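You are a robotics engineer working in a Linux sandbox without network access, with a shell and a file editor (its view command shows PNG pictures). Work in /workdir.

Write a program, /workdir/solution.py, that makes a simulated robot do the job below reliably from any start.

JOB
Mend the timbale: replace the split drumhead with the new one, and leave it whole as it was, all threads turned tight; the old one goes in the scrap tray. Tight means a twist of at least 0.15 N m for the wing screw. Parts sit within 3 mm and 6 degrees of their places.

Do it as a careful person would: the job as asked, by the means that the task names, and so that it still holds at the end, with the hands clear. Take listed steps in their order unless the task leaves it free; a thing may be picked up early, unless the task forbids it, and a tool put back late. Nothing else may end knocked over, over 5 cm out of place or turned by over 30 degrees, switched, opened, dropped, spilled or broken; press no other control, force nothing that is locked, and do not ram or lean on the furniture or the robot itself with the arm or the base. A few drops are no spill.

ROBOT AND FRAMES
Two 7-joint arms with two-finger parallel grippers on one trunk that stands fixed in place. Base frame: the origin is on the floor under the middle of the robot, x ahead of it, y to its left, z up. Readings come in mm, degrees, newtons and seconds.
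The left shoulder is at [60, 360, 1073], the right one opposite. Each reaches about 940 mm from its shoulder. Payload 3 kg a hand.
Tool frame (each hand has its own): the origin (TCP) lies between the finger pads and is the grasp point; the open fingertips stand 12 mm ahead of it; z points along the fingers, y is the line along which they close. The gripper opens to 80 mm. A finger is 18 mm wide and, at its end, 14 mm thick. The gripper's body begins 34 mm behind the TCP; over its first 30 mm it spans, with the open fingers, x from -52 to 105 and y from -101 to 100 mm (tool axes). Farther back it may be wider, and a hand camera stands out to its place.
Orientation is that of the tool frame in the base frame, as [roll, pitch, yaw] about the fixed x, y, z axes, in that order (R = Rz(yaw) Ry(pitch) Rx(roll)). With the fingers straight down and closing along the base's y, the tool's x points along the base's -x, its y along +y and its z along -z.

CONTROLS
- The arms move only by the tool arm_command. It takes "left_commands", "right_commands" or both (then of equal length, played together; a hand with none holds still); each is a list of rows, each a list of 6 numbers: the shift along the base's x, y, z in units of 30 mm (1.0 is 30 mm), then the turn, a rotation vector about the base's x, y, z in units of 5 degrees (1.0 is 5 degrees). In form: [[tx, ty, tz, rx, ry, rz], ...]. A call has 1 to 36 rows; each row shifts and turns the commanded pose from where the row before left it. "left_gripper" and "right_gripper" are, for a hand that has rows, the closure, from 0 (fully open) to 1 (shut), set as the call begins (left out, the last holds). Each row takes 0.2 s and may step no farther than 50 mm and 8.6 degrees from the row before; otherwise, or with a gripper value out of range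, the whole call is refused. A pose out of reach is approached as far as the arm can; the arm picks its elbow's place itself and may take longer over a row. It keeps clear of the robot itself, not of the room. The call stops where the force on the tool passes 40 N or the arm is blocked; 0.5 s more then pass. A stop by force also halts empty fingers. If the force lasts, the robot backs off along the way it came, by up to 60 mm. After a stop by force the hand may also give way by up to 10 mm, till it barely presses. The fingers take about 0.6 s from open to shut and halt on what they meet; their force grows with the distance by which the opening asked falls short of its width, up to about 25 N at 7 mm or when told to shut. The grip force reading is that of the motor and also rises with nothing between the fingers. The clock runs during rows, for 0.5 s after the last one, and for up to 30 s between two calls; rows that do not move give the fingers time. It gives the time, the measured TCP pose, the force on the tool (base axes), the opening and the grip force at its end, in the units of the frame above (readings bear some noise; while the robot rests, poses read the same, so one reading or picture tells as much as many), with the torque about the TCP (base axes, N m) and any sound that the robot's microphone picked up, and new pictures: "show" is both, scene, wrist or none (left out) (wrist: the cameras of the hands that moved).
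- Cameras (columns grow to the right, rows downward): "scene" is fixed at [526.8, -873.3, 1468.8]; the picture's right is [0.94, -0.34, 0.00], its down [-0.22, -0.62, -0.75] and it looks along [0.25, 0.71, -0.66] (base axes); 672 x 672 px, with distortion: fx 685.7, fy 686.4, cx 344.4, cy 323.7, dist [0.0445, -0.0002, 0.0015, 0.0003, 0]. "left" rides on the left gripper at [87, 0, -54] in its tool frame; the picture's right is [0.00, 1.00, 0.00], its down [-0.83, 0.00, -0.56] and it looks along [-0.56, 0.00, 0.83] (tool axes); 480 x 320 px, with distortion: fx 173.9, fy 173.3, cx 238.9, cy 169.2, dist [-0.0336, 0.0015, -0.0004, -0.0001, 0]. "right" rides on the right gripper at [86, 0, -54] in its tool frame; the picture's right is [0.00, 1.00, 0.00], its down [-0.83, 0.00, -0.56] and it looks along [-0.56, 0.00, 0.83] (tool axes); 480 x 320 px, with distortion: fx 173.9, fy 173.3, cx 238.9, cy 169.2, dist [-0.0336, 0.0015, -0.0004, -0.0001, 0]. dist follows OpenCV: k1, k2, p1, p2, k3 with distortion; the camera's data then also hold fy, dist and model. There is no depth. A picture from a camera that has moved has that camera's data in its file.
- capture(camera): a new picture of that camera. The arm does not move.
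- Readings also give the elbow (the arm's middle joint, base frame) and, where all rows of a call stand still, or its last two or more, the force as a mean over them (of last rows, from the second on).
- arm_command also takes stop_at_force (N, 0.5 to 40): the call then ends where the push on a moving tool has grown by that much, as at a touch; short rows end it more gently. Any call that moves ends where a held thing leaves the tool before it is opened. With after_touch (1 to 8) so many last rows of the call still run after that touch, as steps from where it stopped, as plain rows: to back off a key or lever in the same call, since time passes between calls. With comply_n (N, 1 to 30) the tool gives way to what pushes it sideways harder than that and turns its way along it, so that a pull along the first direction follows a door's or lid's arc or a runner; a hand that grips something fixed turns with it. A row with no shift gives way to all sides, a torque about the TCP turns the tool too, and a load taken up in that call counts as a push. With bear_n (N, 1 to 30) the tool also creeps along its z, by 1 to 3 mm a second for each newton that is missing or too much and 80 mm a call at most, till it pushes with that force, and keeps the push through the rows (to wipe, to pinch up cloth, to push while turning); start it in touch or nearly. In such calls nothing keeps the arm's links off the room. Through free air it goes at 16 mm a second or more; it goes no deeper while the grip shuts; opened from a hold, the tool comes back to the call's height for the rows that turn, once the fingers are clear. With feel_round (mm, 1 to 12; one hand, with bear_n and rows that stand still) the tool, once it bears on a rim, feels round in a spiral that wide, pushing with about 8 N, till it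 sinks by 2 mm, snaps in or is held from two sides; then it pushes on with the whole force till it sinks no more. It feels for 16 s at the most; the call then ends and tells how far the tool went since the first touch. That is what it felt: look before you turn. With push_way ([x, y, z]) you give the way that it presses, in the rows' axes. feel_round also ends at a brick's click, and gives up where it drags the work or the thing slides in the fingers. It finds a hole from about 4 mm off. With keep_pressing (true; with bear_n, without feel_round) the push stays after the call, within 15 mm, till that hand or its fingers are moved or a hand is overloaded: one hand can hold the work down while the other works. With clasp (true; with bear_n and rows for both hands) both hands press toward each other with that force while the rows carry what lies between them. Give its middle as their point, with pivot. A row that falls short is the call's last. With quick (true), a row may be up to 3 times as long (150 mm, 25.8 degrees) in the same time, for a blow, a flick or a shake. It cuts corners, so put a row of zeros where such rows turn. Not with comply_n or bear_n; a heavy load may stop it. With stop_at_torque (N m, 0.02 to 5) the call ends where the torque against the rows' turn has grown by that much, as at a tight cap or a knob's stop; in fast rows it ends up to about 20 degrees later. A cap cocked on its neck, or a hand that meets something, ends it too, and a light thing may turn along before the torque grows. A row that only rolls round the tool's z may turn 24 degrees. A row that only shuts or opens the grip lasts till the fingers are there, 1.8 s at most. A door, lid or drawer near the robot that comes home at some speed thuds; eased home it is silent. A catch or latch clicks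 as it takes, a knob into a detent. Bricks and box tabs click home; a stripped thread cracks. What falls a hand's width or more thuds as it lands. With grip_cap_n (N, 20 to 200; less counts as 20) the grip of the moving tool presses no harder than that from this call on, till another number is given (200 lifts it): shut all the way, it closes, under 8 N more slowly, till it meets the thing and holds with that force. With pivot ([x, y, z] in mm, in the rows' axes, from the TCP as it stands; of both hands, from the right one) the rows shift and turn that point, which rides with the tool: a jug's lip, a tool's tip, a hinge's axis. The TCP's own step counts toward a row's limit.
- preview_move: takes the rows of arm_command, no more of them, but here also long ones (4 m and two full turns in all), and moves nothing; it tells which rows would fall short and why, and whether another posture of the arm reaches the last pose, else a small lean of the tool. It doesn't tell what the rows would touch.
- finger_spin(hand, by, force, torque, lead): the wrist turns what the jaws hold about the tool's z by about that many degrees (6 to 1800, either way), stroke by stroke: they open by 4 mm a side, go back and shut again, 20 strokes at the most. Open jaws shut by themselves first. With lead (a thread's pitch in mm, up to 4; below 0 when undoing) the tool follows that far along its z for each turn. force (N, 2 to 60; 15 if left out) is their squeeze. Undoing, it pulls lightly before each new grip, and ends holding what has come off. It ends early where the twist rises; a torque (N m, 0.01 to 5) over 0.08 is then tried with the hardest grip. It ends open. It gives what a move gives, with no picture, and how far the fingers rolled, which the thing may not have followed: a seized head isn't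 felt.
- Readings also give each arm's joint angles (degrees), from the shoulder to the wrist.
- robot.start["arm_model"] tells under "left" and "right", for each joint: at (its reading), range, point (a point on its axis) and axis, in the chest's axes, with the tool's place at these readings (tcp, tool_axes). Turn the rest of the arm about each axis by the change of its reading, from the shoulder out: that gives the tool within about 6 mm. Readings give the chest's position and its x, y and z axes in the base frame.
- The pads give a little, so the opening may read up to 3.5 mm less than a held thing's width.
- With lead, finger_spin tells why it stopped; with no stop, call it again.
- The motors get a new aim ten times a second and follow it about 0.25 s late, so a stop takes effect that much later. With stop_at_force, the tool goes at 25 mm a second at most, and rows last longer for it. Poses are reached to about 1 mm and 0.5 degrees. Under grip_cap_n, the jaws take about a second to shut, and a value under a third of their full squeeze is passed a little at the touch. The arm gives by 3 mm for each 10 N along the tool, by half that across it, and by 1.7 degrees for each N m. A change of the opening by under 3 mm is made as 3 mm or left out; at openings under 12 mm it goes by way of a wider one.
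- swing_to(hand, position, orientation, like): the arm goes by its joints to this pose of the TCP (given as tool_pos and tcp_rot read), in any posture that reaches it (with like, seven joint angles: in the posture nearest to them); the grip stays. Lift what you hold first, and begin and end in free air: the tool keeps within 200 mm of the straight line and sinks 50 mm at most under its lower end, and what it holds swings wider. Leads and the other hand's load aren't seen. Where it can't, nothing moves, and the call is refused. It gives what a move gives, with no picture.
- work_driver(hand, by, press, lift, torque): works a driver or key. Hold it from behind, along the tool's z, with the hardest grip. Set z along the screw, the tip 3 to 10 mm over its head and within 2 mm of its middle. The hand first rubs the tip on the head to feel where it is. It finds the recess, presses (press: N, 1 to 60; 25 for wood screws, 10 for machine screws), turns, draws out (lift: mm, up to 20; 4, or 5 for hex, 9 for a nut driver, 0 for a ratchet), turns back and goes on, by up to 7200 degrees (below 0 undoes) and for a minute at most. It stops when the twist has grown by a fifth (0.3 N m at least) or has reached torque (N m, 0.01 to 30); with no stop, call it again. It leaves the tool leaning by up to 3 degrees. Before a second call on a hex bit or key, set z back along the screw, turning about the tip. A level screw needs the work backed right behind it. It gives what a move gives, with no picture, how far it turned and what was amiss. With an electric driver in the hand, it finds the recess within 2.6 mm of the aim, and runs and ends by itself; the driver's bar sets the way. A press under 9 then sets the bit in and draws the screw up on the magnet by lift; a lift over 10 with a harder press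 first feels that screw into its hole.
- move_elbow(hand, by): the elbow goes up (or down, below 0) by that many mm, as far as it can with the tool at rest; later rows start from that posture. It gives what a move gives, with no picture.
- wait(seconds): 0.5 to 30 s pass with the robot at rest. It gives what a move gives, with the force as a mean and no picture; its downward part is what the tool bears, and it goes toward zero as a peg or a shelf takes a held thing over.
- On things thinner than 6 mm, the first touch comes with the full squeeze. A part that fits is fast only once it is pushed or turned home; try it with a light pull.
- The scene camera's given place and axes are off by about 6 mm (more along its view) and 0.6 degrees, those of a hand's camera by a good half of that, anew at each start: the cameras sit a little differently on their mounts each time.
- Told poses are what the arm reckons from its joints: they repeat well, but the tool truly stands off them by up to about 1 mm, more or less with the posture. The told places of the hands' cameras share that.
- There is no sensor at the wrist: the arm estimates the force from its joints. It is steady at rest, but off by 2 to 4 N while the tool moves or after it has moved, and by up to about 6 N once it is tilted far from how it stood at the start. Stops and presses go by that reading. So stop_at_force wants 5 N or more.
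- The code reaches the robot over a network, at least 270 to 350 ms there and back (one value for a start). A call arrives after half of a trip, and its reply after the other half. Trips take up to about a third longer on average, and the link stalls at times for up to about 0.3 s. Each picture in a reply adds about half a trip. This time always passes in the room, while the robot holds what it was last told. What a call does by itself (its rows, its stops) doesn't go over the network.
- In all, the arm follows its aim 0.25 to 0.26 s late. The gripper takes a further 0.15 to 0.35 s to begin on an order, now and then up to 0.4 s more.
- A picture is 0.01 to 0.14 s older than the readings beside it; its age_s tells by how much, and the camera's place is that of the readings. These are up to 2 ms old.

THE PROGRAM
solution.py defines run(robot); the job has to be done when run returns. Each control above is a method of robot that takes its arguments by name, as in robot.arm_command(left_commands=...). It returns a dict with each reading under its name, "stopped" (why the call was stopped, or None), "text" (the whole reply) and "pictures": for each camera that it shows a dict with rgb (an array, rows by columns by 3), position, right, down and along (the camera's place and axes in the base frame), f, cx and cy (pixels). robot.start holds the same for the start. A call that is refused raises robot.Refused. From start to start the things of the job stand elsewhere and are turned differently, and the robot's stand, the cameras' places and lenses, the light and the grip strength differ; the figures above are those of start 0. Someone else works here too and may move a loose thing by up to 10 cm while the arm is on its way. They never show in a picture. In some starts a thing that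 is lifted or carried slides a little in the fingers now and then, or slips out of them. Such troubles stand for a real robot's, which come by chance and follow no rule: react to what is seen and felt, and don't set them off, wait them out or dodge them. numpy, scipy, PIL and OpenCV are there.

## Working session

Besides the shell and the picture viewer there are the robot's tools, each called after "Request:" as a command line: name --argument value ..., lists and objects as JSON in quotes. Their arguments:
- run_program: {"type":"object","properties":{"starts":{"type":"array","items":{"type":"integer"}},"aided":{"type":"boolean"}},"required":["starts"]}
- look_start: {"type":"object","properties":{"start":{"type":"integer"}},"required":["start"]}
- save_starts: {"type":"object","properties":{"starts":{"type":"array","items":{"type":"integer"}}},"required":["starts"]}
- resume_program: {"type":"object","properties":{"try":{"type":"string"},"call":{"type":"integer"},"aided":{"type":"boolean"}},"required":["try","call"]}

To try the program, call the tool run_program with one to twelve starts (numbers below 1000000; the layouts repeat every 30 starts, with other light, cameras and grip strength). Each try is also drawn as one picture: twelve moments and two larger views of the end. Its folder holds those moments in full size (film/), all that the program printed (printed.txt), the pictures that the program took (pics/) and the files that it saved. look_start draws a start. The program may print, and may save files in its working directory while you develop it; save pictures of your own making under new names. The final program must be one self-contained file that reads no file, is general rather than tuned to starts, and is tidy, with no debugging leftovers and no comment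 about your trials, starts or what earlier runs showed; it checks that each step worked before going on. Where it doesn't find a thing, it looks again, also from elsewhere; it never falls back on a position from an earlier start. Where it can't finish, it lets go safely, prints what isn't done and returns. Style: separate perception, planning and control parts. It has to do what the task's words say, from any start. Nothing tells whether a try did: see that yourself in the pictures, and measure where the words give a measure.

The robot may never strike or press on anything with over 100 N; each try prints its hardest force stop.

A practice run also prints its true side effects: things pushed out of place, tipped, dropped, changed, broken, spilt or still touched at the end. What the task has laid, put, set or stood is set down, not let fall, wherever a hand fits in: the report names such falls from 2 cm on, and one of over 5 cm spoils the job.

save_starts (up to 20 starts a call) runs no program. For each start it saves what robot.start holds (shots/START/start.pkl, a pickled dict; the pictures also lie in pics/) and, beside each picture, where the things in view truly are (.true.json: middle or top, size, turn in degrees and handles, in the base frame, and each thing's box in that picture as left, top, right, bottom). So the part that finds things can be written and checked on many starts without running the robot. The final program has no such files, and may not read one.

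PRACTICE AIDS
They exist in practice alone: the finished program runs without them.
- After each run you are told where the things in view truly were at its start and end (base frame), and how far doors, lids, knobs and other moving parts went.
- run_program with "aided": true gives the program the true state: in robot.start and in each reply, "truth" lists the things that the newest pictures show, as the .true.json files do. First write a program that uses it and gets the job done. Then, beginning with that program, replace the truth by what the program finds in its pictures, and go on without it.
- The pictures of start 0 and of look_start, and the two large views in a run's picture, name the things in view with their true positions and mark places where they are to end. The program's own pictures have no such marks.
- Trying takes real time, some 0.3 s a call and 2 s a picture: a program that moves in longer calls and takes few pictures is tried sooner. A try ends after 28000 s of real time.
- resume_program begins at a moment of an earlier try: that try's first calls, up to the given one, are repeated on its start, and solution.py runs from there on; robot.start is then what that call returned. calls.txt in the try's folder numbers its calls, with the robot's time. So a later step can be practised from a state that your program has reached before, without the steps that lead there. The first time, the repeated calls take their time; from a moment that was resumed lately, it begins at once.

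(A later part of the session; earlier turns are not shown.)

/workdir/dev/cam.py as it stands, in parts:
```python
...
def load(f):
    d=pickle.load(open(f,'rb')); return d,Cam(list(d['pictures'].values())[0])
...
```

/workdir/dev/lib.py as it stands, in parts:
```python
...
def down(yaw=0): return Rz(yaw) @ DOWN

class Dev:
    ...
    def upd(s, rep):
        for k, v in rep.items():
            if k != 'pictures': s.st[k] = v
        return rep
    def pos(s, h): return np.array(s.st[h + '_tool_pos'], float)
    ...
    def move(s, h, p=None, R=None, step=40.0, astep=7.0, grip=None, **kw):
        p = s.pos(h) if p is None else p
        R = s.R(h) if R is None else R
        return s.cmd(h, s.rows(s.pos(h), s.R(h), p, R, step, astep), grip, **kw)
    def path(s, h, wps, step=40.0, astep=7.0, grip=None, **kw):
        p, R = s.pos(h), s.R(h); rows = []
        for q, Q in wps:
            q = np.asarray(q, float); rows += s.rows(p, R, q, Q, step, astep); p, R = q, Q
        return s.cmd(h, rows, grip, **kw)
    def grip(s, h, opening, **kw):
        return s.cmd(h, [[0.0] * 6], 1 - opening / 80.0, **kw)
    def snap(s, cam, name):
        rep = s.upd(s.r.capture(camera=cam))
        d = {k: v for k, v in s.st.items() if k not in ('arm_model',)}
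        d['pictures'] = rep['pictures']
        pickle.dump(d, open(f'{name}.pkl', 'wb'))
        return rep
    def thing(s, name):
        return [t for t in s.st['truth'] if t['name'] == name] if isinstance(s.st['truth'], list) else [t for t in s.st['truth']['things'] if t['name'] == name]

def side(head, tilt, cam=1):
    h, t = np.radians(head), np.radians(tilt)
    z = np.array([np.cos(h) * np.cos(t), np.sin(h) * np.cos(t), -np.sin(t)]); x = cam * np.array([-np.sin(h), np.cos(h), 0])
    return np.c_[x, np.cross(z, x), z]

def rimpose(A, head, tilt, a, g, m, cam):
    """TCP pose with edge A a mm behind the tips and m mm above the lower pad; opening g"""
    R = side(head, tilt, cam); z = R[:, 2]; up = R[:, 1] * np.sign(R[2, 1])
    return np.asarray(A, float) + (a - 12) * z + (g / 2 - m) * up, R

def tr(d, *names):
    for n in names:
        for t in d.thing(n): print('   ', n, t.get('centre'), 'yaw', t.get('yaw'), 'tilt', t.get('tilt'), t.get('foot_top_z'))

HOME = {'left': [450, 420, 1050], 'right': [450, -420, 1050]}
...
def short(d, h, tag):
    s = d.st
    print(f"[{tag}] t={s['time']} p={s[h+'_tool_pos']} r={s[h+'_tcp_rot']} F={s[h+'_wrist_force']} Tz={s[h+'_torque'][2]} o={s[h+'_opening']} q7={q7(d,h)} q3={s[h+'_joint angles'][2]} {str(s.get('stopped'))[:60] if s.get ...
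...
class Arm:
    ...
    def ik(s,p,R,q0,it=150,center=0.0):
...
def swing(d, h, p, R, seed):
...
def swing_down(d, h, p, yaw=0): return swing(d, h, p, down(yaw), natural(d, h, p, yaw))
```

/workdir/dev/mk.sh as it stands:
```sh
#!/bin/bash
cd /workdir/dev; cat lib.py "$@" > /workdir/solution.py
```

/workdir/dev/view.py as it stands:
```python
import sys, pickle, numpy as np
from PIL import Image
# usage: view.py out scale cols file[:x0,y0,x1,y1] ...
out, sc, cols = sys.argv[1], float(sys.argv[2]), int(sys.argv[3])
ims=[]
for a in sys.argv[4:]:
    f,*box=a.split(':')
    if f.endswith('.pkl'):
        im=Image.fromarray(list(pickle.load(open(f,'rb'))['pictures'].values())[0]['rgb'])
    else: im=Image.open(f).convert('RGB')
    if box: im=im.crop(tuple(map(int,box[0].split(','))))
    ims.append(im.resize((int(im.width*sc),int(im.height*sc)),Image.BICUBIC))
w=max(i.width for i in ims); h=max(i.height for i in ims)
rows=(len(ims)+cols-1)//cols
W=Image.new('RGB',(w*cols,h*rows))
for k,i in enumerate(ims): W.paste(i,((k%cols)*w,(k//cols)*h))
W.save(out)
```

View /workdir/start0/pics/000_scene.png

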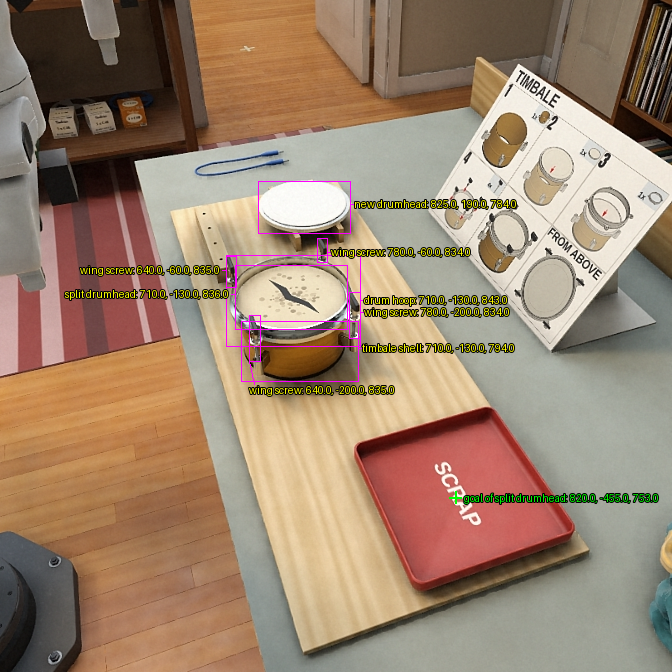

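```bash
cd /workdir; ls runs/009_start1 runs/008_start0 runs/005_start0; python3 dev/view.py /tmp/a.png 1.5 2 runs/009_start1/look_left.pkl runs/009_start1/look_right.pkl runs/009_start1/drum_left0.pkl runs/009_start1/drum_right1.pkl runs/009_start1/pre0.pkl runs/009_start1/held0.pkl; cat shots/0/pics/*scene*.true.json | head -c 3500
```

```text
runs/005_start0:
b1.pkl
b2.pkl
b30.pkl
b31.pkl
b32.pkl
b5.pkl
calls.txt
film
film.png
pics
printed.txt
solution.py

runs/008_start0:
calls.txt
film
film.png
h2.pkl
h3.pkl
h4.pkl
off-1-1.pkl
off-11.pkl
off1-1.pkl
off11.pkl
pics
printed.txt
s.pkl
s1.pkl
solution.py

runs/009_start1:
calls.txt
drum_left0.pkl
drum_left1.pkl
drum_left2.pkl
drum_right0.pkl
drum_right1.pkl
drum_right2.pkl
film
film.png
held0.pkl
held1.pkl
held2.pkl
look_left.pkl
look_right.pkl
pics
pre0.pkl
pre1.pkl
pre2.pkl
printed.txt
rack.pkl
solution.py
tray.pkl
{"time_s": 0.0, "things": [{"name": "new drumhead", "centre": [825.0, 190.0, 784.0], "size": [168.0, 168.0, 11.0], "yaw": -90.0, "tilt": 0, "foot_top_z": [779.0, 790.0], "box": [258, 181, 350, 233]}, {"name": "drum hoop", "centre": [710.0, -130.0, 843.0], "size": [176.0, 176.0, 22.0], "yaw": -90.0, "tilt": 0, "foot_top_z": [832.0, 854.0], "box": [226, 255, 360, 346]}, {"name": "wing screw", "centre": [780.0, -200.0, 834.0], "size": [30.0, 12.0, 75.0], "yaw": -90.0, "tilt": 0, "foot_top_z": [797.0, 872.0], "box": [349, 292, 360, 338]}, {"name": "wing screw", "centre": [780.0, -60.0, 834.0], "size": [30.0, 12.0, 75.0], "yaw": -90.0, "tilt": 0, "foot_top_z": [797.0, 872.0], "box": [317, 238, 327, 262]}, {"name": "wing screw", "centre": [640.0, -60.0, 835.0], "size": [30.0, 12.0, 75.0], "yaw": -90.0, "tilt": 0, "foot_top_z": [797.0, 872.0], "box": [226, 256, 236, 287]}, {"name": "wing screw", "centre": [640.0,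 -200.0, 835.0], "size": [30.0, 12.0, 75.0], "yaw": -90.0, "tilt": 0, "foot_top_z": [797.0, 872.0], "box": [249, 315, 260, 361]}, {"name": "split drumhead", "centre": [710.0, -130.0, 836.0], "size": [168.0, 168.0, 11.0], "yaw": -90.0, "tilt": 0, "foot_top_z": [830.0, 841.0], "box": [235, 265, 347, 329]}, {"name": "scrap tray", "top": [820.0, -455.0, 753.0], "size": [192.0, 192.0], "yaw": -90.0}, {"name": "timbale shell", "centre": [710.0, -130.0, 794.0], "size": [153.0, 153.0, 90.0], "yaw": -90.0, "tilt": 0, "foot_top_z": [749.0, 839.0], "box": [241, 321, 358, 381]}]}
```

View /tmp/a.png

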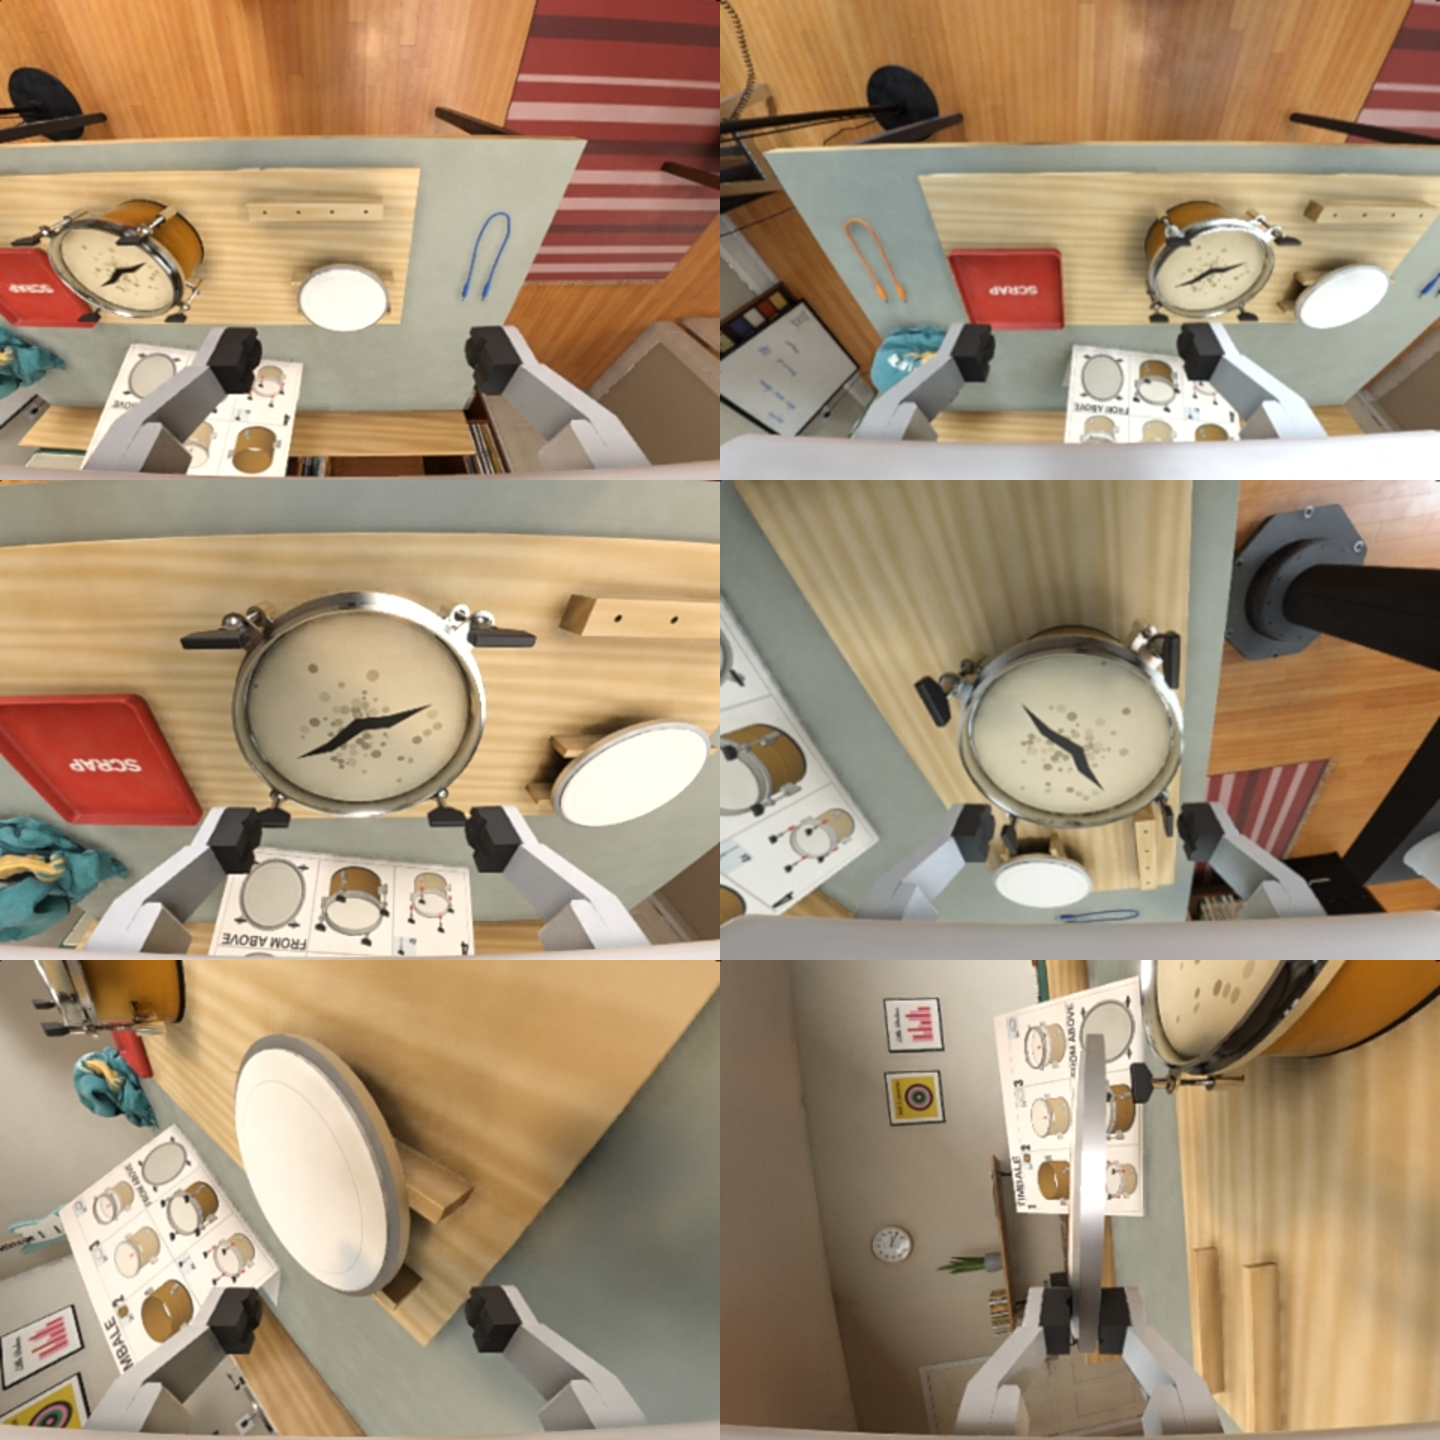

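```bash
cd /workdir; cat > dev/k2.py <<'E'
import sys; sys.path.insert(0,'dev')
from lib import *
st=pickle.load(open('shots/0/start.pkl','rb'))
A={h:Arm(st,h) for h in ('left','right')}
print(A['left'].rng.tolist()); print(A['right'].rng.tolist()); print(A['left'].pt.round(), A['left'].ax.round(2))
rs=np.random.RandomState(0)
def best(h,p,R,n=14):
    a=A[h]; out=[]
    for k in range(n):
        q0=a.rng.mean(1)+(a.rng[:,1]-a.rng[:,0])*rs.uniform(-.35,.35,7)
        q,e,ang,P=a.ik(p,R,q0,it=80,center=0.3)
        if e<1 and ang<.5:
            m=np.minimum(q-a.rng[:,0],a.rng[:,1]-q).min(); out.append((round(m),q.round().astype(int).tolist(),P[3].round().astype(int).tolist()))
    out=[o for o in out if o[2][2]>900]
    out.sort(reverse=True); return out[:2]
for y0 in (-130,-30,70):
  for hd in (-78,-40):
    for cam in (-1,1):
        u=np.array([math.cos(math.radians(hd)),math.sin(math.radians(hd)),0])
        p,R=rimpose(np.array([825,y0+320,779.])-84*u,hd,26,15,80,2,cam)
        print(y0,hd,cam,p.round(),best('left',p,R))
E
python3 dev/k2.py
```

```text
[[-164.0, 164.0], [-99.0, 99.0], [-164.0, 164.0], [6.0, 174.0], [-164.0, 164.0], [-33.0, 179.0], [-209.0, 119.0]]
[[-164.0, 164.0], [-99.0, 99.0], [-164.0, 164.0], [6.0, 174.0], [-164.0, 164.0], [-33.0, 179.0], [-209.0, 119.0]]
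[[  60.  360. 1073.]
 [  60.  360. 1073.]
 [  29.  370. 1388.]
 [ 105.  339. 1396.]
 [ 463.  193. 1326.]
 [ 463.  193. 1326.]
 [ 544.  160. 1219.]] [[ 0.    0.   -1.  ]
 [ 0.3   0.95  0.  ]
 [ 0.1  -0.03 -0.99]
 [ 0.38  0.93  0.01]
 [-0.86  0.35  0.38]
 [ 0.37  0.93 -0.  ]
 [-0.    0.    1.  ]]
-130 -78 -1 [812. 253. 812.] [(38, [-11, 61, 11, 73, 66, 61, -37], [373, 403, 1154]), (37, [-13, 62, 15, 73, 64, 60, -36], [372, 411, 1153])]
-130 -78 1 [812. 253. 812.] [(13, [-43, 86, 64, 77, -2, 42, -188], [342, 524, 1059]), (13, [-43, 86, 64, 77, -2, 42, -188], [342, 524, 1059])]
-130 -40 -1 [775. 232. 812.] [(44, [-15, 50, 26, 97, 120, 26, -69], [348, 401, 1221]), (44, [-16, 50, 26, 97, 120, 25, -69], [348, 402, 1220])]
-130 -40 1 [775. 232. 812.] [(30, [-38, 69, 58, 90, 115, 4, 88], [348, 496, 1144]), (29, [-38, 70, 58, 90, 116, 4, 88], [348, 497, 1143])]
-30 -78 -1 [812. 353. 812.] [(35, [-13, 64, 2, 67, 68, 72, -38], [372, 430, 1140]), (35, [-13, 64, 1, 67, 69, 73, -38], [372, 428, 1140])]
-30 -78 1 [812. 353. 812.] [(15, [-48, 84, 60, 71, 2, 53, -194], [328, 546, 1066]), (14, [-48, 85, 61, 71, 1, 53, -193], [327, 548, 1063])]
-30 -40 -1 [775. 332. 812.] [(50, [-24, 49, 25, 99, 106, 30, -61], [336, 447, 1225]), (50, [-26, 49, 27, 99, 106, 29, -62], [335, 451, 1224])]
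-30 -40 1 [775. 332. 812.] [(11, [120, -88, -121, 103, -54, -6, -129], [282, 597, 1042]), (9, [136, -79, -138, 77, -119, -24, -46], [331, 542, 1072])]
70 -78 -1 [812. 453. 812.] [(28, [-18, 71, -5, 53, 68, 84, -35], [368, 467, 1096]), (28, [-23, 71, 5, 53, 60, 80, -34], [363, 479, 1096])]
70 -78 1 [812. 453. 812.] [(12, [-47, 85, 56, 57, 6, 67, -197], [327, 547, 1055]), (12, [-47, 85, 56, 57, 5, 67, -197], [327, 547, 1054])]
70 -40 -1 [775. 432. 812.] [(52, [-14, 47, 1, 98, 104, 48, -52], [338, 427, 1230]), (51, [-25, 48, 14, 98, 98, 41, -53], [330, 463, 1226])]
70 -40 1 [775. 432. 812.] [(5, [109, -94, -114, 102, -43, 7, -149], [232, 632, 1019]), (5, [109, -94, -114, 102, -43, 7, -149], [232, 632, 1019])]
```

```bash
cd /workdir; for s in 1 2 4 5 6 7 8 9 10 11 12 13; do echo "== $s"; grep -v swing runs/009_start$s/printed.txt | python3 -c "
import sys,re
o=[]
for l in sys.stdin:
    m=re.match(r'\[(\w+)\].* o=([\d.]+)',l)
    if m: o.append(m.group(1)+':'+m.group(2)+('!' if 'held thing' in l else ''))
    elif 'drumhead' in l: 
        m=re.search(r'\[(.*)\] yaw (\S+) tilt (\S+)',l); o.append('('+m.group(1).replace('.0','').replace(' ','')+' t'+m.group(3)+')')
    else: o.append(l.strip()[:20])
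print(' '.join(o))"; done
```

```text
== 1
(825,240,784 t0) in:33.4 scoop:10.8 up:9.9 far:9.9 (745,74,922 t13) back:9.9 set:14.5 (829,229,784 t0) in:33.1 scoop:11.0 up:9.9 far:9.9 (743,69,924 t12) back:9.9 set:14.5 (831,216,784 t0) in:33.1 scoop:10.3 up:6.2 far:6.2 (750,64,922 t14) back:6.2 set:0.0!
== 2
(825,190,784 t0) in:32.6 scoop:10.4 up:6.2 far:6.2 (755,30,921 t13) back:6.2 set:0.0! (829,171,784 t0) in:32.6 scoop:0.0! up:0.0 far:0.0 (830,147,779 t5) back:0.0 LOST (830,147,779 t5)
== 4
(825,240,784 t0) in:33.1 scoop:10.6 up:9.9 far:9.9 (744,72,922 t13) back:9.9 set:14.1 (828,227,784 t0) in:33.1 scoop:11.0 up:9.9 far:9.9 (744,71,922 t12) back:9.9 set:14.4 (830,216,784 t0) in:32.7 scoop:10.3 up:9.9 far:9.9 (745,69,922 t13) back:9.9 set:13.7
== 5
(825,340,784 t0) in:33.3 scoop:11.1 up:9.9 far:9.9 (726,157,928 t13) back:9.9 set:0.0! (832,299,780 t4) DROPPED
== 6
(825,290,784 t0) in:32.6 scoop:0.0 up:0.0 far:0.0 (824,265,784 t0) back:0.0 LOST (824,265,784 t0)
== 7
(825,290,784 t0) in:33.5 scoop:10.4 up:6.2 far:6.2 (744,114,929 t10) back:6.2 set:0.0! (830,273,784 t0) in:33.4 scoop:10.4 up:6.2 far:6.2 (747,108,925 t13) back:6.2 set:0.0! (833,248,780 t4) DROPPED
== 8
(825,290,784 t0) in:33.0 scoop:0.0 up:0.0 far:0.0 (787,221,778 t8) back:0.0 LOST (787,221,778 t8)
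== 9
(825,390,784 t0) in:32.7 scoop:0.0 up:0.0 far:0.0 (814,365,784 t7) back:0.0 LOST (814,365,784 t7)
== 10
(825,290,784 t0) in:32.8 scoop:11.0 up:10.0 far:10.0 (737,115,927 t11) back:10.0 set:14.6 (828,279,784 t0) in:33.2 scoop:11.0 up:10.0 far:9.9 (739,114,925 t12) back:9.9 set:14.4 (831,266,784 t0) in:33.2 scoop:10.4 up:6.2 far:6.2 (741,107,925 t13) back:6.2 set:0.0!
== 11
(825,240,784 t0) in:33.5 scoop:10.8 up:9.7 far:10.1 (745,74,922 t13) back:10.1 set:0.0! (831,218,784 t0) in:32.8 scoop:0.0! up:0.0 far:0.0 (831,194,779 t5) back:0.0 LOST (831,194,779 t5)
== 12
(825,290,784 t0) in:33.4 scoop:11.2 up:10.1 far:10.1 (735,116,925 t12) back:10.1 set:0.0! (830,267,784 t0) in:32.6 scoop:10.8 up:10.3 far:10.1 (739,113,928 t11) back:10.1 set:0.0! (832,243,779 t5) DROPPED
== 13
(825,290,784 t0) in:33.0 scoop:0.0! up:0.0 far:0.0 (767,249,776 t15) back:0.0 LOST (767,249,776 t15)
```

```bash
cd /workdir; cat >> dev/lib.py <<'E'

import builtins
_LOG = open('log.txt', 'w')
def print(*a, **k):
    k.pop('flush', None); builtins.print(*a, file=_LOG, flush=True, **k)
def U(hd): return np.array([math.cos(math.radians(hd)), math.sin(math.radians(hd)), 0])
def held(d, h, name, tag):
    d.snap(h, tag); T = d.thing(name)
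    if not T: print(tag, 'not seen', d.st[h + '_opening']); return
    c = (np.array(T[0]['centre']) - d.pos(h)) @ d.R(h)
    print(f"<{tag}> t={d.st['time']} o={d.st[h+'_opening']} g={d.st[h+'_gripper_force']} intool={c.round()} tilt={T[0]['tilt']} yaw={T[0]['yaw']} c={T[0]['centre']}", d.st.get('stopped') or '')
E
sed -i 's/^_LOG = open(.log.txt., .w.)/_LOG = open("log.txt", "w") if __name__ != "lib" else __import__("sys").stdout/' dev/lib.py
cat > dev/e7.py <<'E'
def arc(A0, u, ang, L=160):
    return A0 + [0, 0, L*math.sin(math.radians(ang))] + u*L*(1-math.cos(math.radians(ang)))
def run(robot):
    d = Dev(robot); h = 'left'
    y0 = d.thing('drum hoop')[0]['centre'][1]
    d.move('right', HOME['right'], down(0))
    swing_down(d, 'left', [600, 300, 1080]); d.snap('left', 'look')
    hd = -80; u = U(hd); t0 = 26; t1 = 18
    N = np.array(d.thing('new drumhead')[0]['centre'])
    A = np.array([N[0], N[1], 779.0]) - 84*u
    p, R = rimpose(A, hd, t0, 5, 80, 3, -1)
    swing(d, 'left', p - 30*u + [0, 0, 110], R, [-13, 64, 2, 67, 68, 72, -38])
    for cyc, a in enumerate((5.5, 14, 5.5, 14)):
        d.move('left', p - 30*u + [0, 0, 10], R, grip=0.0)
        held(d, h, 'new drumhead', f'pre{cyc}')
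        N = np.array(d.thing('new drumhead')[0]['centre'])
        if abs(N[2] - 784) > 2: print('DROPPED'); break
        A = np.array([N[0], N[1], 779.0]) - 84*u
        p, R = rimpose(A - [0, 0, 3], hd, t0, a, 80, 0, -1)
        d.move(h, p - 25*u, R)
        d.move(h, p, R, step=6, stop_at_force=8); short(d, h, 'in')
        up = [rimpose(A, hd, t0, a, 80, 0, -1), rimpose(arc(A, u, 5.5), hd, t1, a, 80, 0, -1)]
        d.path(h, up, step=4, astep=2); held(d, h, 'new drumhead', f'up{cyc}')
        d.grip(h, 0); held(d, h, 'new drumhead', f'shut{cyc}')
        p1, R1 = up[-1]
        d.move(h, p1 + [0, 0, 70], side(hd, 15, -1), step=10, astep=3); held(d, h, 'new drumhead', f'lift{cyc}')
        for k in range(2):
            d.move(h, [710, y0+100, 990], side(-85, 15, -1), step=25, astep=4); held(d, h, 'new drumhead', f'far{cyc}{k}')
            d.upd(robot.wait(seconds=8))
            d.move(h, p1 + [0, 0, 90], side(hd, 15, -1), step=25, astep=4); held(d, h, 'new drumhead', f'back{cyc}{k}')
            if d.st['left_opening'] < 3: break
        if d.st['left_opening'] < 3:
            print('LOST'); d.snap('scene', 'lost'); tr(d, 'new drumhead'); break
        d.move(h, p1 + [0, 0, 20], R1, step=20); d.move(h, p1 + [0, 0, 2], R1, step=4, stop_at_force=10)
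        d.grip(h, 80); held(d, h, 'new drumhead', f'open{cyc}')
        d.path(h, [up[0], (p, R), (p - 25*u, R)], step=4, astep=2)
    d.move('left', p - 30*u + [0, 0, 110], R)
E
dev/mk.sh e7.py
```

```text
(no output)
```

Request:
run_program --starts '[1,2,5,6,8,9,13,14,15,16,17,18]' --aided true

```text
start 1: the program ran to its end; ended at 176 s after 82 calls; force stops 1, the hardest at 40 N; side effects: none; picture: runs/010_start1/film.png
truly, at the start (base frame, mm): new drumhead middle [825.0, 240.0, 784.0], turned -90.0 degrees; drum hoop middle [710.0, -80.0, 843.0], turned -90.0 degrees; wing screw middle [780.0, -150.0, 834.0], turned -90.0 degrees; wing screw middle [780.0, -10.0, 834.0], turned -90.0 degrees; wing screw middle [640.0, -10.0, 835.0], turned -90.0 degrees; wing screw middle [640.0, -150.0, 835.0], turned -90.0 degrees; split drumhead middle [710.0, -80.0, 836.0], turned -90.0 degrees; scrap tray top [820.0, -405.0, 753.0], turned -90.0 degrees; timbale shell middle [710.0, -80.0, 794.0], turned -90.0 degrees; scrap tray middle [820.0, -405.0, 760.0], turned -90.0 degrees; drum board middle [760.0, -80.0, 759.0], turned -90.0 degrees; blue synth lead middle [736.0, 505.0, 742.0]
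truly, at the end (base frame, mm): new drumhead middle [824.0, 208.0, 780.0], turned -91.0 degrees; drum hoop middle [710.0, -80.0, 843.0], turned -90.0 degrees; wing screw middle [780.0, -150.0, 834.0], turned -90.0 degrees; wing screw middle [780.0, -10.0, 834.0], turned -90.0 degrees; wing screw middle [640.0, -10.0, 835.0], turned -90.0 degrees; wing screw middle [640.0, -150.0, 835.0], turned -90.0 degrees; split drumhead middle [710.0, -80.0, 836.0], turned -90.0 degrees; scrap tray top [820.0, -405.0, 753.0], turned -90.0 degrees; blue synth plug middle [839.0, 484.0, 745.0], turned -1.0 degrees; blue synth lead middle [736.0, 505.0, 742.0]; drum board middle [760.0, -80.0, 759.0], turned -90.0 degrees; timbale shell middle [710.0, -80.0, 794.0], turned -90.0 degrees

start 2: the program ran to its end; ended at 124 s after 57 calls; force stops 1, the hardest at 42 N; side effects: none; picture: runs/010_start2/film.png
truly, at the start (base frame, mm): new drumhead middle [825.0, 190.0, 784.0], turned -90.0 degrees; drum hoop middle [710.0, -130.0, 843.0], turned -90.0 degrees; wing screw middle [780.0, -200.0, 834.0], turned -90.0 degrees; wing screw middle [780.0, -60.0, 834.0], turned -90.0 degrees; wing screw middle [640.0, -60.0, 835.0], turned -90.0 degrees; wing screw middle [640.0, -200.0, 835.0], turned -90.0 degrees; split drumhead middle [710.0, -130.0, 836.0], turned -90.0 degrees; scrap tray top [820.0, -455.0, 753.0], turned -90.0 degrees; timbale shell middle [710.0, -130.0, 794.0], turned -90.0 degrees
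truly, at the end (base frame, mm): new drumhead middle [829.0, 156.0, 780.0], turned -83.0 degrees; drum hoop middle [710.0, -132.0, 843.0], turned -90.0 degrees; wing screw middle [780.0, -201.0, 834.0], turned -90.0 degrees; wing screw middle [780.0, -61.0, 834.0], turned -90.0 degrees; wing screw middle [640.0, -61.0, 835.0], turned -90.0 degrees; wing screw middle [640.0, -201.0, 835.0], turned -90.0 degrees; split drumhead middle [710.0, -131.0, 836.0], turned -90.0 degrees; scrap tray top [820.0, -456.0, 753.0], turned -90.0 degrees; blue synth plug middle [839.0, 434.0, 745.0], turned -1.0 degrees; blue synth lead middle [736.0, 455.0, 742.0]; blue synth plug middle [839.0, 476.0, 745.0], turned 49.0 degrees; drum board middle [760.0, -131.0, 759.0], turned -90.0 degrees; timbale shell middle [710.0, -131.0, 794.0], turned -90.0 degrees

start 5: the program ran to its end; ended at 207 s after 96 calls; force stops 0; side effects: none; picture: runs/010_start5/film.png
truly, at the start (base frame, mm): new drumhead middle [825.0, 340.0, 784.0], turned -90.0 degrees; drum hoop middle [710.0, 20.0, 843.0], turned -90.0 degrees; wing screw middle [780.0, -50.0, 834.0], turned -90.0 degrees; wing screw middle [780.0, 90.0, 834.0], turned -90.0 degrees; wing screw middle [640.0, 90.0, 835.0], turned -90.0 degrees; wing screw middle [640.0, -50.0, 835.0], turned -90.0 degrees; split drumhead middle [710.0, 20.0, 836.0], turned -90.0 degrees; scrap tray top [820.0, -305.0, 753.0], turned -90.0 degrees; timbale shell middle [710.0, 20.0, 794.0], turned -90.0 degrees; scrap tray middle [820.0, -305.0, 760.0], turned -90.0 degrees; drum board middle [760.0, 20.0, 759.0], turned -90.0 degrees
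truly, at the end (base frame, mm): new drumhead middle [832.0, 294.0, 780.0], turned -89.0 degrees; drum hoop middle [711.0, 8.0, 843.0], turned -90.0 degrees; wing screw middle [780.0, -62.0, 834.0], turned -90.0 degrees; wing screw middle [781.0, 78.0, 834.0], turned -90.0 degrees; wing screw middle [641.0, 79.0, 835.0], turned -90.0 degrees; wing screw middle [640.0, -61.0, 835.0], turned -90.0 degrees; split drumhead middle [711.0, 8.0, 835.0], turned -90.0 degrees; scrap tray top [819.0, -317.0, 753.0], turned -90.0 degrees; drum board middle [761.0, 8.0, 759.0], turned -90.0 degrees; timbale shell middle [711.0, 8.0, 794.0], turned -90.0 degrees; orange synth lead middle [735.0, -565.0, 742.0]

start 6: the program ran to its end; ended at 150 s after 71 calls; force stops 1, the hardest at 40 N; side effects: none; picture: runs/010_start6/film.png
truly, at the start (base frame, mm): new drumhead middle [825.0, 290.0, 784.0], turned -90.0 degrees; drum hoop middle [710.0, -30.0, 843.0], turned -90.0 degrees; wing screw middle [780.0, -100.0, 834.0], turned -90.0 degrees; wing screw middle [780.0, 40.0, 834.0], turned -90.0 degrees; wing screw middle [640.0, 40.0, 835.0], turned -90.0 degrees; wing screw middle [640.0, -100.0, 835.0], turned -90.0 degrees; split drumhead middle [710.0, -30.0, 836.0], turned -90.0 degrees; scrap tray top [820.0, -355.0, 753.0], turned -90.0 degrees; timbale shell middle [710.0, -30.0, 794.0], turned -90.0 degrees; scrap tray middle [820.0, -355.0, 760.0], turned -90.0 degrees; drum board middle [760.0, -30.0, 759.0], turned -90.0 degrees
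truly, at the end (base frame, mm): new drumhead middle [820.0, 259.0, 784.0], turned -87.0 degrees; drum hoop middle [710.0, -30.0, 843.0], turned -90.0 degrees; wing screw middle [780.0, -100.0, 834.0], turned -90.0 degrees; wing screw middle [780.0, 40.0, 834.0], turned -90.0 degrees; wing screw middle [640.0, 40.0, 835.0], turned -90.0 degrees; wing screw middle [640.0, -100.0, 835.0], turned -90.0 degrees; split drumhead middle [710.0, -30.0, 836.0], turned -90.0 degrees; scrap tray top [820.0, -355.0, 753.0], turned -90.0 degrees; blue synth plug middle [838.0, 534.0, 745.0], turned -1.0 degrees; blue synth lead middle [736.0, 555.0, 742.0]; blue synth plug middle [838.0, 576.0, 745.0], turned 49.0 degrees; drum board middle [760.0, -30.0, 759.0], turned -90.0 degrees; timbale shell middle [710.0, -30.0, 794.0], turned -90.0 degrees

start 8: the program ran to its end; ended at 206 s after 96 calls; force stops 1, the hardest at 40 N; side effects: none; picture: runs/010_start8/film.png
truly, at the start (base frame, mm): new drumhead middle [825.0, 290.0, 784.0], turned -90.0 degrees; drum hoop middle [710.0, -30.0, 843.0], turned -90.0 degrees; wing screw middle [780.0, -100.0, 834.0], turned -90.0 degrees; wing screw middle [780.0, 40.0, 834.0], turned -90.0 degrees; wing screw middle [640.0, 40.0, 835.0], turned -90.0 degrees; wing screw middle [640.0, -100.0, 835.0], turned -90.0 degrees; split drumhead middle [710.0, -30.0, 836.0], turned -90.0 degrees; scrap tray top [820.0, -355.0, 753.0], turned -90.0 degrees; timbale shell middle [710.0, -30.0, 794.0], turned -90.0 degrees; drum board middle [760.0, -30.0, 759.0], turned -90.0 degrees
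truly, at the end (base frame, mm): new drumhead middle [828.0, 251.0, 780.0], turned -92.0 degrees; drum hoop middle [711.0, -33.0, 843.0], turned -90.0 degrees; wing screw middle [780.0, -103.0, 834.0], turned -90.0 degrees; wing screw middle [781.0, 37.0, 834.0], turned -90.0 degrees; wing screw middle [641.0, 37.0, 835.0], turned -90.0 degrees; wing screw middle [640.0, -103.0, 835.0], turned -90.0 degrees; split drumhead middle [711.0, -33.0, 836.0], turned -90.0 degrees; scrap tray top [820.0, -358.0, 753.0], turned -90.0 degrees; blue synth plug middle [838.0, 534.0, 745.0], turned -1.0 degrees; blue synth lead middle [736.0, 555.0, 742.0]; drum board middle [761.0, -33.0, 759.0], turned -90.0 degrees; drum leaflet middle [1131.0, 99.0, 873.0], turned -74.0 degrees; timbale shell middle [711.0, -33.0, 794.0], turned -90.0 degrees

start 9: the program ran to its end; ended at 119 s after 57 calls; force stops 3, the hardest at 42 N; side effects: none; picture: runs/010_start9/film.png
truly, at the start (base frame, mm): new drumhead middle [825.0, 390.0, 784.0], turned -90.0 degrees; drum hoop middle [710.0, 70.0, 843.0], turned -90.0 degrees; wing screw middle [780.0, 0.0, 834.0], turned -90.0 degrees; wing screw middle [780.0, 140.0, 834.0], turned -90.0 degrees; wing screw middle [640.0, 140.0, 835.0], turned -90.0 degrees; wing screw middle [640.0, 0.0, 835.0], turned -90.0 degrees; split drumhead middle [710.0, 70.0, 836.0], turned -90.0 degrees; scrap tray top [820.0, -255.0, 753.0], turned -90.0 degrees; scrap tray middle [820.0, -255.0, 760.0], turned -90.0 degrees; timbale shell middle [710.0, 70.0, 794.0], turned -90.0 degrees; drum board middle [760.0, 70.0, 759.0], turned -90.0 degrees; orange synth lead middle [735.0, -515.0, 742.0]
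truly, at the end (base frame, mm): new drumhead middle [813.0, 569.0, 753.0], turned 114.0 degrees; drum hoop middle [710.0, 70.0, 843.0], turned -90.0 degrees; wing screw middle [780.0, 0.0, 834.0], turned -90.0 degrees; wing screw middle [780.0, 140.0, 834.0], turned -90.0 degrees; wing screw middle [640.0, 140.0, 835.0], turned -90.0 degrees; wing screw middle [640.0, 0.0, 835.0], turned -90.0 degrees; split drumhead middle [710.0, 70.0, 835.0], turned -90.0 degrees; scrap tray top [820.0, -255.0, 753.0], turned -90.0 degrees; blue synth lead middle [735.0, 657.0, 742.0]; drum board middle [760.0, 70.0, 759.0], turned -90.0 degrees; orange synth lead middle [735.0, -515.0, 742.0]; timbale shell middle [710.0, 70.0, 794.0], turned -90.0 degrees

start 13: the program ran to its end; ended at 38 s after 21 calls; force stops 0; side effects: none; picture: runs/010_start13/film.png
truly, at the start (base frame, mm): new drumhead middle [825.0, 290.0, 784.0], turned -90.0 degrees; drum hoop middle [710.0, -30.0, 843.0], turned -90.0 degrees; wing screw middle [780.0, -100.0, 834.0], turned -90.0 degrees; wing screw middle [780.0, 40.0, 834.0], turned -90.0 degrees; wing screw middle [640.0, 40.0, 835.0], turned -90.0 degrees; wing screw middle [640.0, -100.0, 835.0], turned -90.0 degrees; split drumhead middle [710.0, -30.0, 836.0], turned -90.0 degrees; scrap tray top [820.0, -355.0, 753.0], turned -90.0 degrees; timbale shell middle [710.0, -30.0, 794.0], turned -90.0 degrees; drum board middle [760.0, -30.0, 759.0], turned -90.0 degrees
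truly, at the end (base frame, mm): new drumhead middle [819.0, 274.0, 784.0], turned -85.0 degrees; drum hoop middle [710.0, -30.0, 843.0], turned -90.0 degrees; wing screw middle [780.0, -100.0, 834.0], turned -90.0 degrees; wing screw middle [780.0, 40.0, 834.0], turned -90.0 degrees; wing screw middle [640.0, 40.0, 835.0], turned -90.0 degrees; wing screw middle [640.0, -100.0, 835.0], turned -90.0 degrees; split drumhead middle [710.0, -30.0, 836.0], turned -90.0 degrees; scrap tray top [820.0, -355.0, 753.0], turned -90.0 degrees; blue synth plug middle [839.0, 534.0, 745.0], turned -1.0 degrees; blue synth lead middle [736.0, 555.0, 742.0]; blue synth plug middle [839.0, 576.0, 745.0], turned 49.0 degrees; drum board middle [760.0, -30.0, 759.0], turned -90.0 degrees

start 14: the program ran to its end; ended at 37 s after 21 calls; force stops 0; side effects: none; picture: runs/010_start14/film.png
truly, at the start (base frame, mm): new drumhead middle [825.0, 290.0, 784.0], turned -90.0 degrees; drum hoop middle [710.0, -30.0, 843.0], turned -90.0 degrees; wing screw middle [780.0, -100.0, 834.0], turned -90.0 degrees; wing screw middle [780.0, 40.0, 834.0], turned -90.0 degrees; wing screw middle [640.0, 40.0, 835.0], turned -90.0 degrees; wing screw middle [640.0, -100.0, 835.0], turned -90.0 degrees; split drumhead middle [710.0, -30.0, 836.0], turned -90.0 degrees; scrap tray top [820.0, -355.0, 753.0], turned -90.0 degrees; timbale shell middle [710.0, -30.0, 794.0], turned -90.0 degrees
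truly, at the end (base frame, mm): new drumhead middle [823.0, 274.0, 784.0], turned -88.0 degrees; drum hoop middle [710.0, -30.0, 843.0], turned -90.0 degrees; wing screw middle [780.0, -100.0, 834.0], turned -90.0 degrees; wing screw middle [780.0, 40.0, 834.0], turned -90.0 degrees; wing screw middle [640.0, 40.0, 835.0], turned -90.0 degrees; wing screw middle [640.0, -100.0, 835.0], turned -90.0 degrees; split drumhead middle [710.0, -30.0, 836.0], turned -90.0 degrees; scrap tray top [820.0, -355.0, 753.0], turned -90.0 degrees; drum board middle [760.0, -30.0, 759.0], turned -90.0 degrees

start 15: the program ran to its end; ended at 210 s after 96 calls; force stops 0; side effects: none; picture: runs/010_start15/film.png
truly, at the start (base frame, mm): new drumhead middle [825.0, 290.0, 784.0], turned -90.0 degrees; drum hoop middle [710.0, -30.0, 843.0], turned -90.0 degrees; wing screw middle [780.0, -100.0, 834.0], turned -90.0 degrees; wing screw middle [780.0, 40.0, 834.0], turned -90.0 degrees; wing screw middle [640.0, 40.0, 835.0], turned -90.0 degrees; wing screw middle [640.0, -100.0, 835.0], turned -90.0 degrees; split drumhead middle [710.0, -30.0, 836.0], turned -90.0 degrees; scrap tray top [820.0, -355.0, 753.0], turned -90.0 degrees; timbale shell middle [710.0, -30.0, 794.0], turned -90.0 degrees; scrap tray middle [820.0, -355.0, 760.0], turned -90.0 degrees
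truly, at the end (base frame, mm): new drumhead middle [828.0, 251.0, 780.0], turned -93.0 degrees; drum hoop middle [711.0, -34.0, 843.0], turned -90.0 degrees; wing screw middle [780.0, -104.0, 834.0], turned -90.0 degrees; wing screw middle [781.0, 36.0, 834.0], turned -90.0 degrees; wing screw middle [641.0, 36.0, 835.0], turned -90.0 degrees; wing screw middle [640.0, -104.0, 835.0], turned -90.0 degrees; split drumhead middle [711.0, -34.0, 836.0], turned -90.0 degrees; scrap tray top [820.0, -359.0, 753.0], turned -90.0 degrees; blue synth plug middle [839.0, 534.0, 745.0], turned -1.0 degrees; blue synth lead middle [736.0, 555.0, 742.0]; blue synth plug middle [839.0, 576.0, 745.0], turned 49.0 degrees; drum board middle [761.0, -34.0, 759.0], turned -90.0 degrees; timbale shell middle [711.0, -34.0, 794.0], turned -90.0 degrees

start 16: the program ran to its end; ended at 147 s after 71 calls; force stops 1, the hardest at 40 N; side effects: none; picture: runs/010_start16/film.png
truly, at the start (base frame, mm): new drumhead middle [825.0, 240.0, 784.0], turned -90.0 degrees; drum hoop middle [710.0, -80.0, 843.0], turned -90.0 degrees; wing screw middle [780.0, -150.0, 834.0], turned -90.0 degrees; wing screw middle [780.0, -10.0, 834.0], turned -90.0 degrees; wing screw middle [640.0, -10.0, 835.0], turned -90.0 degrees; wing screw middle [640.0, -150.0, 835.0], turned -90.0 degrees; split drumhead middle [710.0, -80.0, 836.0], turned -90.0 degrees; scrap tray top [820.0, -405.0, 753.0], turned -90.0 degrees; timbale shell middle [710.0, -80.0, 794.0], turned -90.0 degrees
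truly, at the end (base frame, mm): new drumhead middle [823.0, 199.0, 780.0], turned -87.0 degrees; drum hoop middle [710.0, -80.0, 843.0], turned -90.0 degrees; wing screw middle [780.0, -150.0, 834.0], turned -90.0 degrees; wing screw middle [780.0, -10.0, 834.0], turned -90.0 degrees; wing screw middle [640.0, -10.0, 835.0], turned -90.0 degrees; wing screw middle [640.0, -150.0, 835.0], turned -90.0 degrees; split drumhead middle [710.0, -80.0, 836.0], turned -90.0 degrees; scrap tray top [820.0, -405.0, 753.0], turned -90.0 degrees; blue synth plug middle [838.0, 484.0, 745.0], turned -1.0 degrees; blue synth lead middle [736.0, 505.0, 742.0]; blue synth plug middle [838.0, 526.0, 745.0], turned 49.0 degrees; drum board middle [760.0, -80.0, 759.0], turned -90.0 degrees; timbale shell middle [710.0, -80.0, 794.0], turned -90.0 degrees

start 17: the program ran to its end; ended at 39 s after 21 calls; force stops 0; side effects: none; picture: runs/010_start17/film.png
truly, at the start (base frame, mm): new drumhead middle [825.0, 340.0, 784.0], turned -90.0 degrees; drum hoop middle [710.0, 20.0, 843.0], turned -90.0 degrees; wing screw middle [780.0, -50.0, 834.0], turned -90.0 degrees; wing screw middle [780.0, 90.0, 834.0], turned -90.0 degrees; wing screw middle [640.0, 90.0, 835.0], turned -90.0 degrees; wing screw middle [640.0, -50.0, 835.0], turned -90.0 degrees; split drumhead middle [710.0, 20.0, 836.0], turned -90.0 degrees; scrap tray top [820.0, -305.0, 753.0], turned -90.0 degrees; timbale shell middle [710.0, 20.0, 794.0], turned -90.0 degrees; drum board middle [760.0, 20.0, 759.0], turned -90.0 degrees
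truly, at the end (base frame, mm): new drumhead middle [820.0, 325.0, 784.0], turned -86.0 degrees; drum hoop middle [710.0, 20.0, 843.0], turned -90.0 degrees; wing screw middle [780.0, -50.0, 834.0], turned -90.0 degrees; wing screw middle [780.0, 90.0, 834.0], turned -90.0 degrees; wing screw middle [640.0, 90.0, 835.0], turned -90.0 degrees; wing screw middle [640.0, -50.0, 835.0], turned -90.0 degrees; split drumhead middle [710.0, 20.0, 836.0], turned -90.0 degrees; scrap tray top [820.0, -305.0, 753.0], turned -90.0 degrees; drum board middle [760.0, 20.0, 759.0], turned -90.0 degrees; orange synth lead middle [736.0, -565.0, 742.0]

start 18: the program ran to its end; ended at 155 s after 71 calls; force stops 0; side effects: none; picture: runs/010_start18/film.png
truly, at the start (base frame, mm): new drumhead middle [825.0, 290.0, 784.0], turned -90.0 degrees; drum hoop middle [710.0, -30.0, 843.0], turned -90.0 degrees; wing screw middle [780.0, -100.0, 834.0], turned -90.0 degrees; wing screw middle [780.0, 40.0, 834.0], turned -90.0 degrees; wing screw middle [640.0, 40.0, 835.0], turned -90.0 degrees; wing screw middle [640.0, -100.0, 835.0], turned -90.0 degrees; split drumhead middle [710.0, -30.0, 836.0], turned -90.0 degrees; scrap tray top [820.0, -355.0, 753.0], turned -90.0 degrees; timbale shell middle [710.0, -30.0, 794.0], turned -90.0 degrees
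truly, at the end (base frame, mm): new drumhead middle [825.0, 257.0, 780.0], turned -89.0 degrees; drum hoop middle [710.0, -30.0, 843.0], turned -90.0 degrees; wing screw middle [780.0, -100.0, 834.0], turned -90.0 degrees; wing screw middle [780.0, 40.0, 834.0], turned -90.0 degrees; wing screw middle [640.0, 40.0, 835.0], turned -90.0 degrees; wing screw middle [640.0, -100.0, 835.0], turned -90.0 degrees; split drumhead middle [710.0, -30.0, 836.0], turned -90.0 degrees; scrap tray top [820.0, -355.0, 753.0], turned -90.0 degrees; drum board middle [760.0, -30.0, 759.0], turned -90.0 degrees; timbale shell middle [710.0, -30.0, 794.0], turned -90.0 degrees
```

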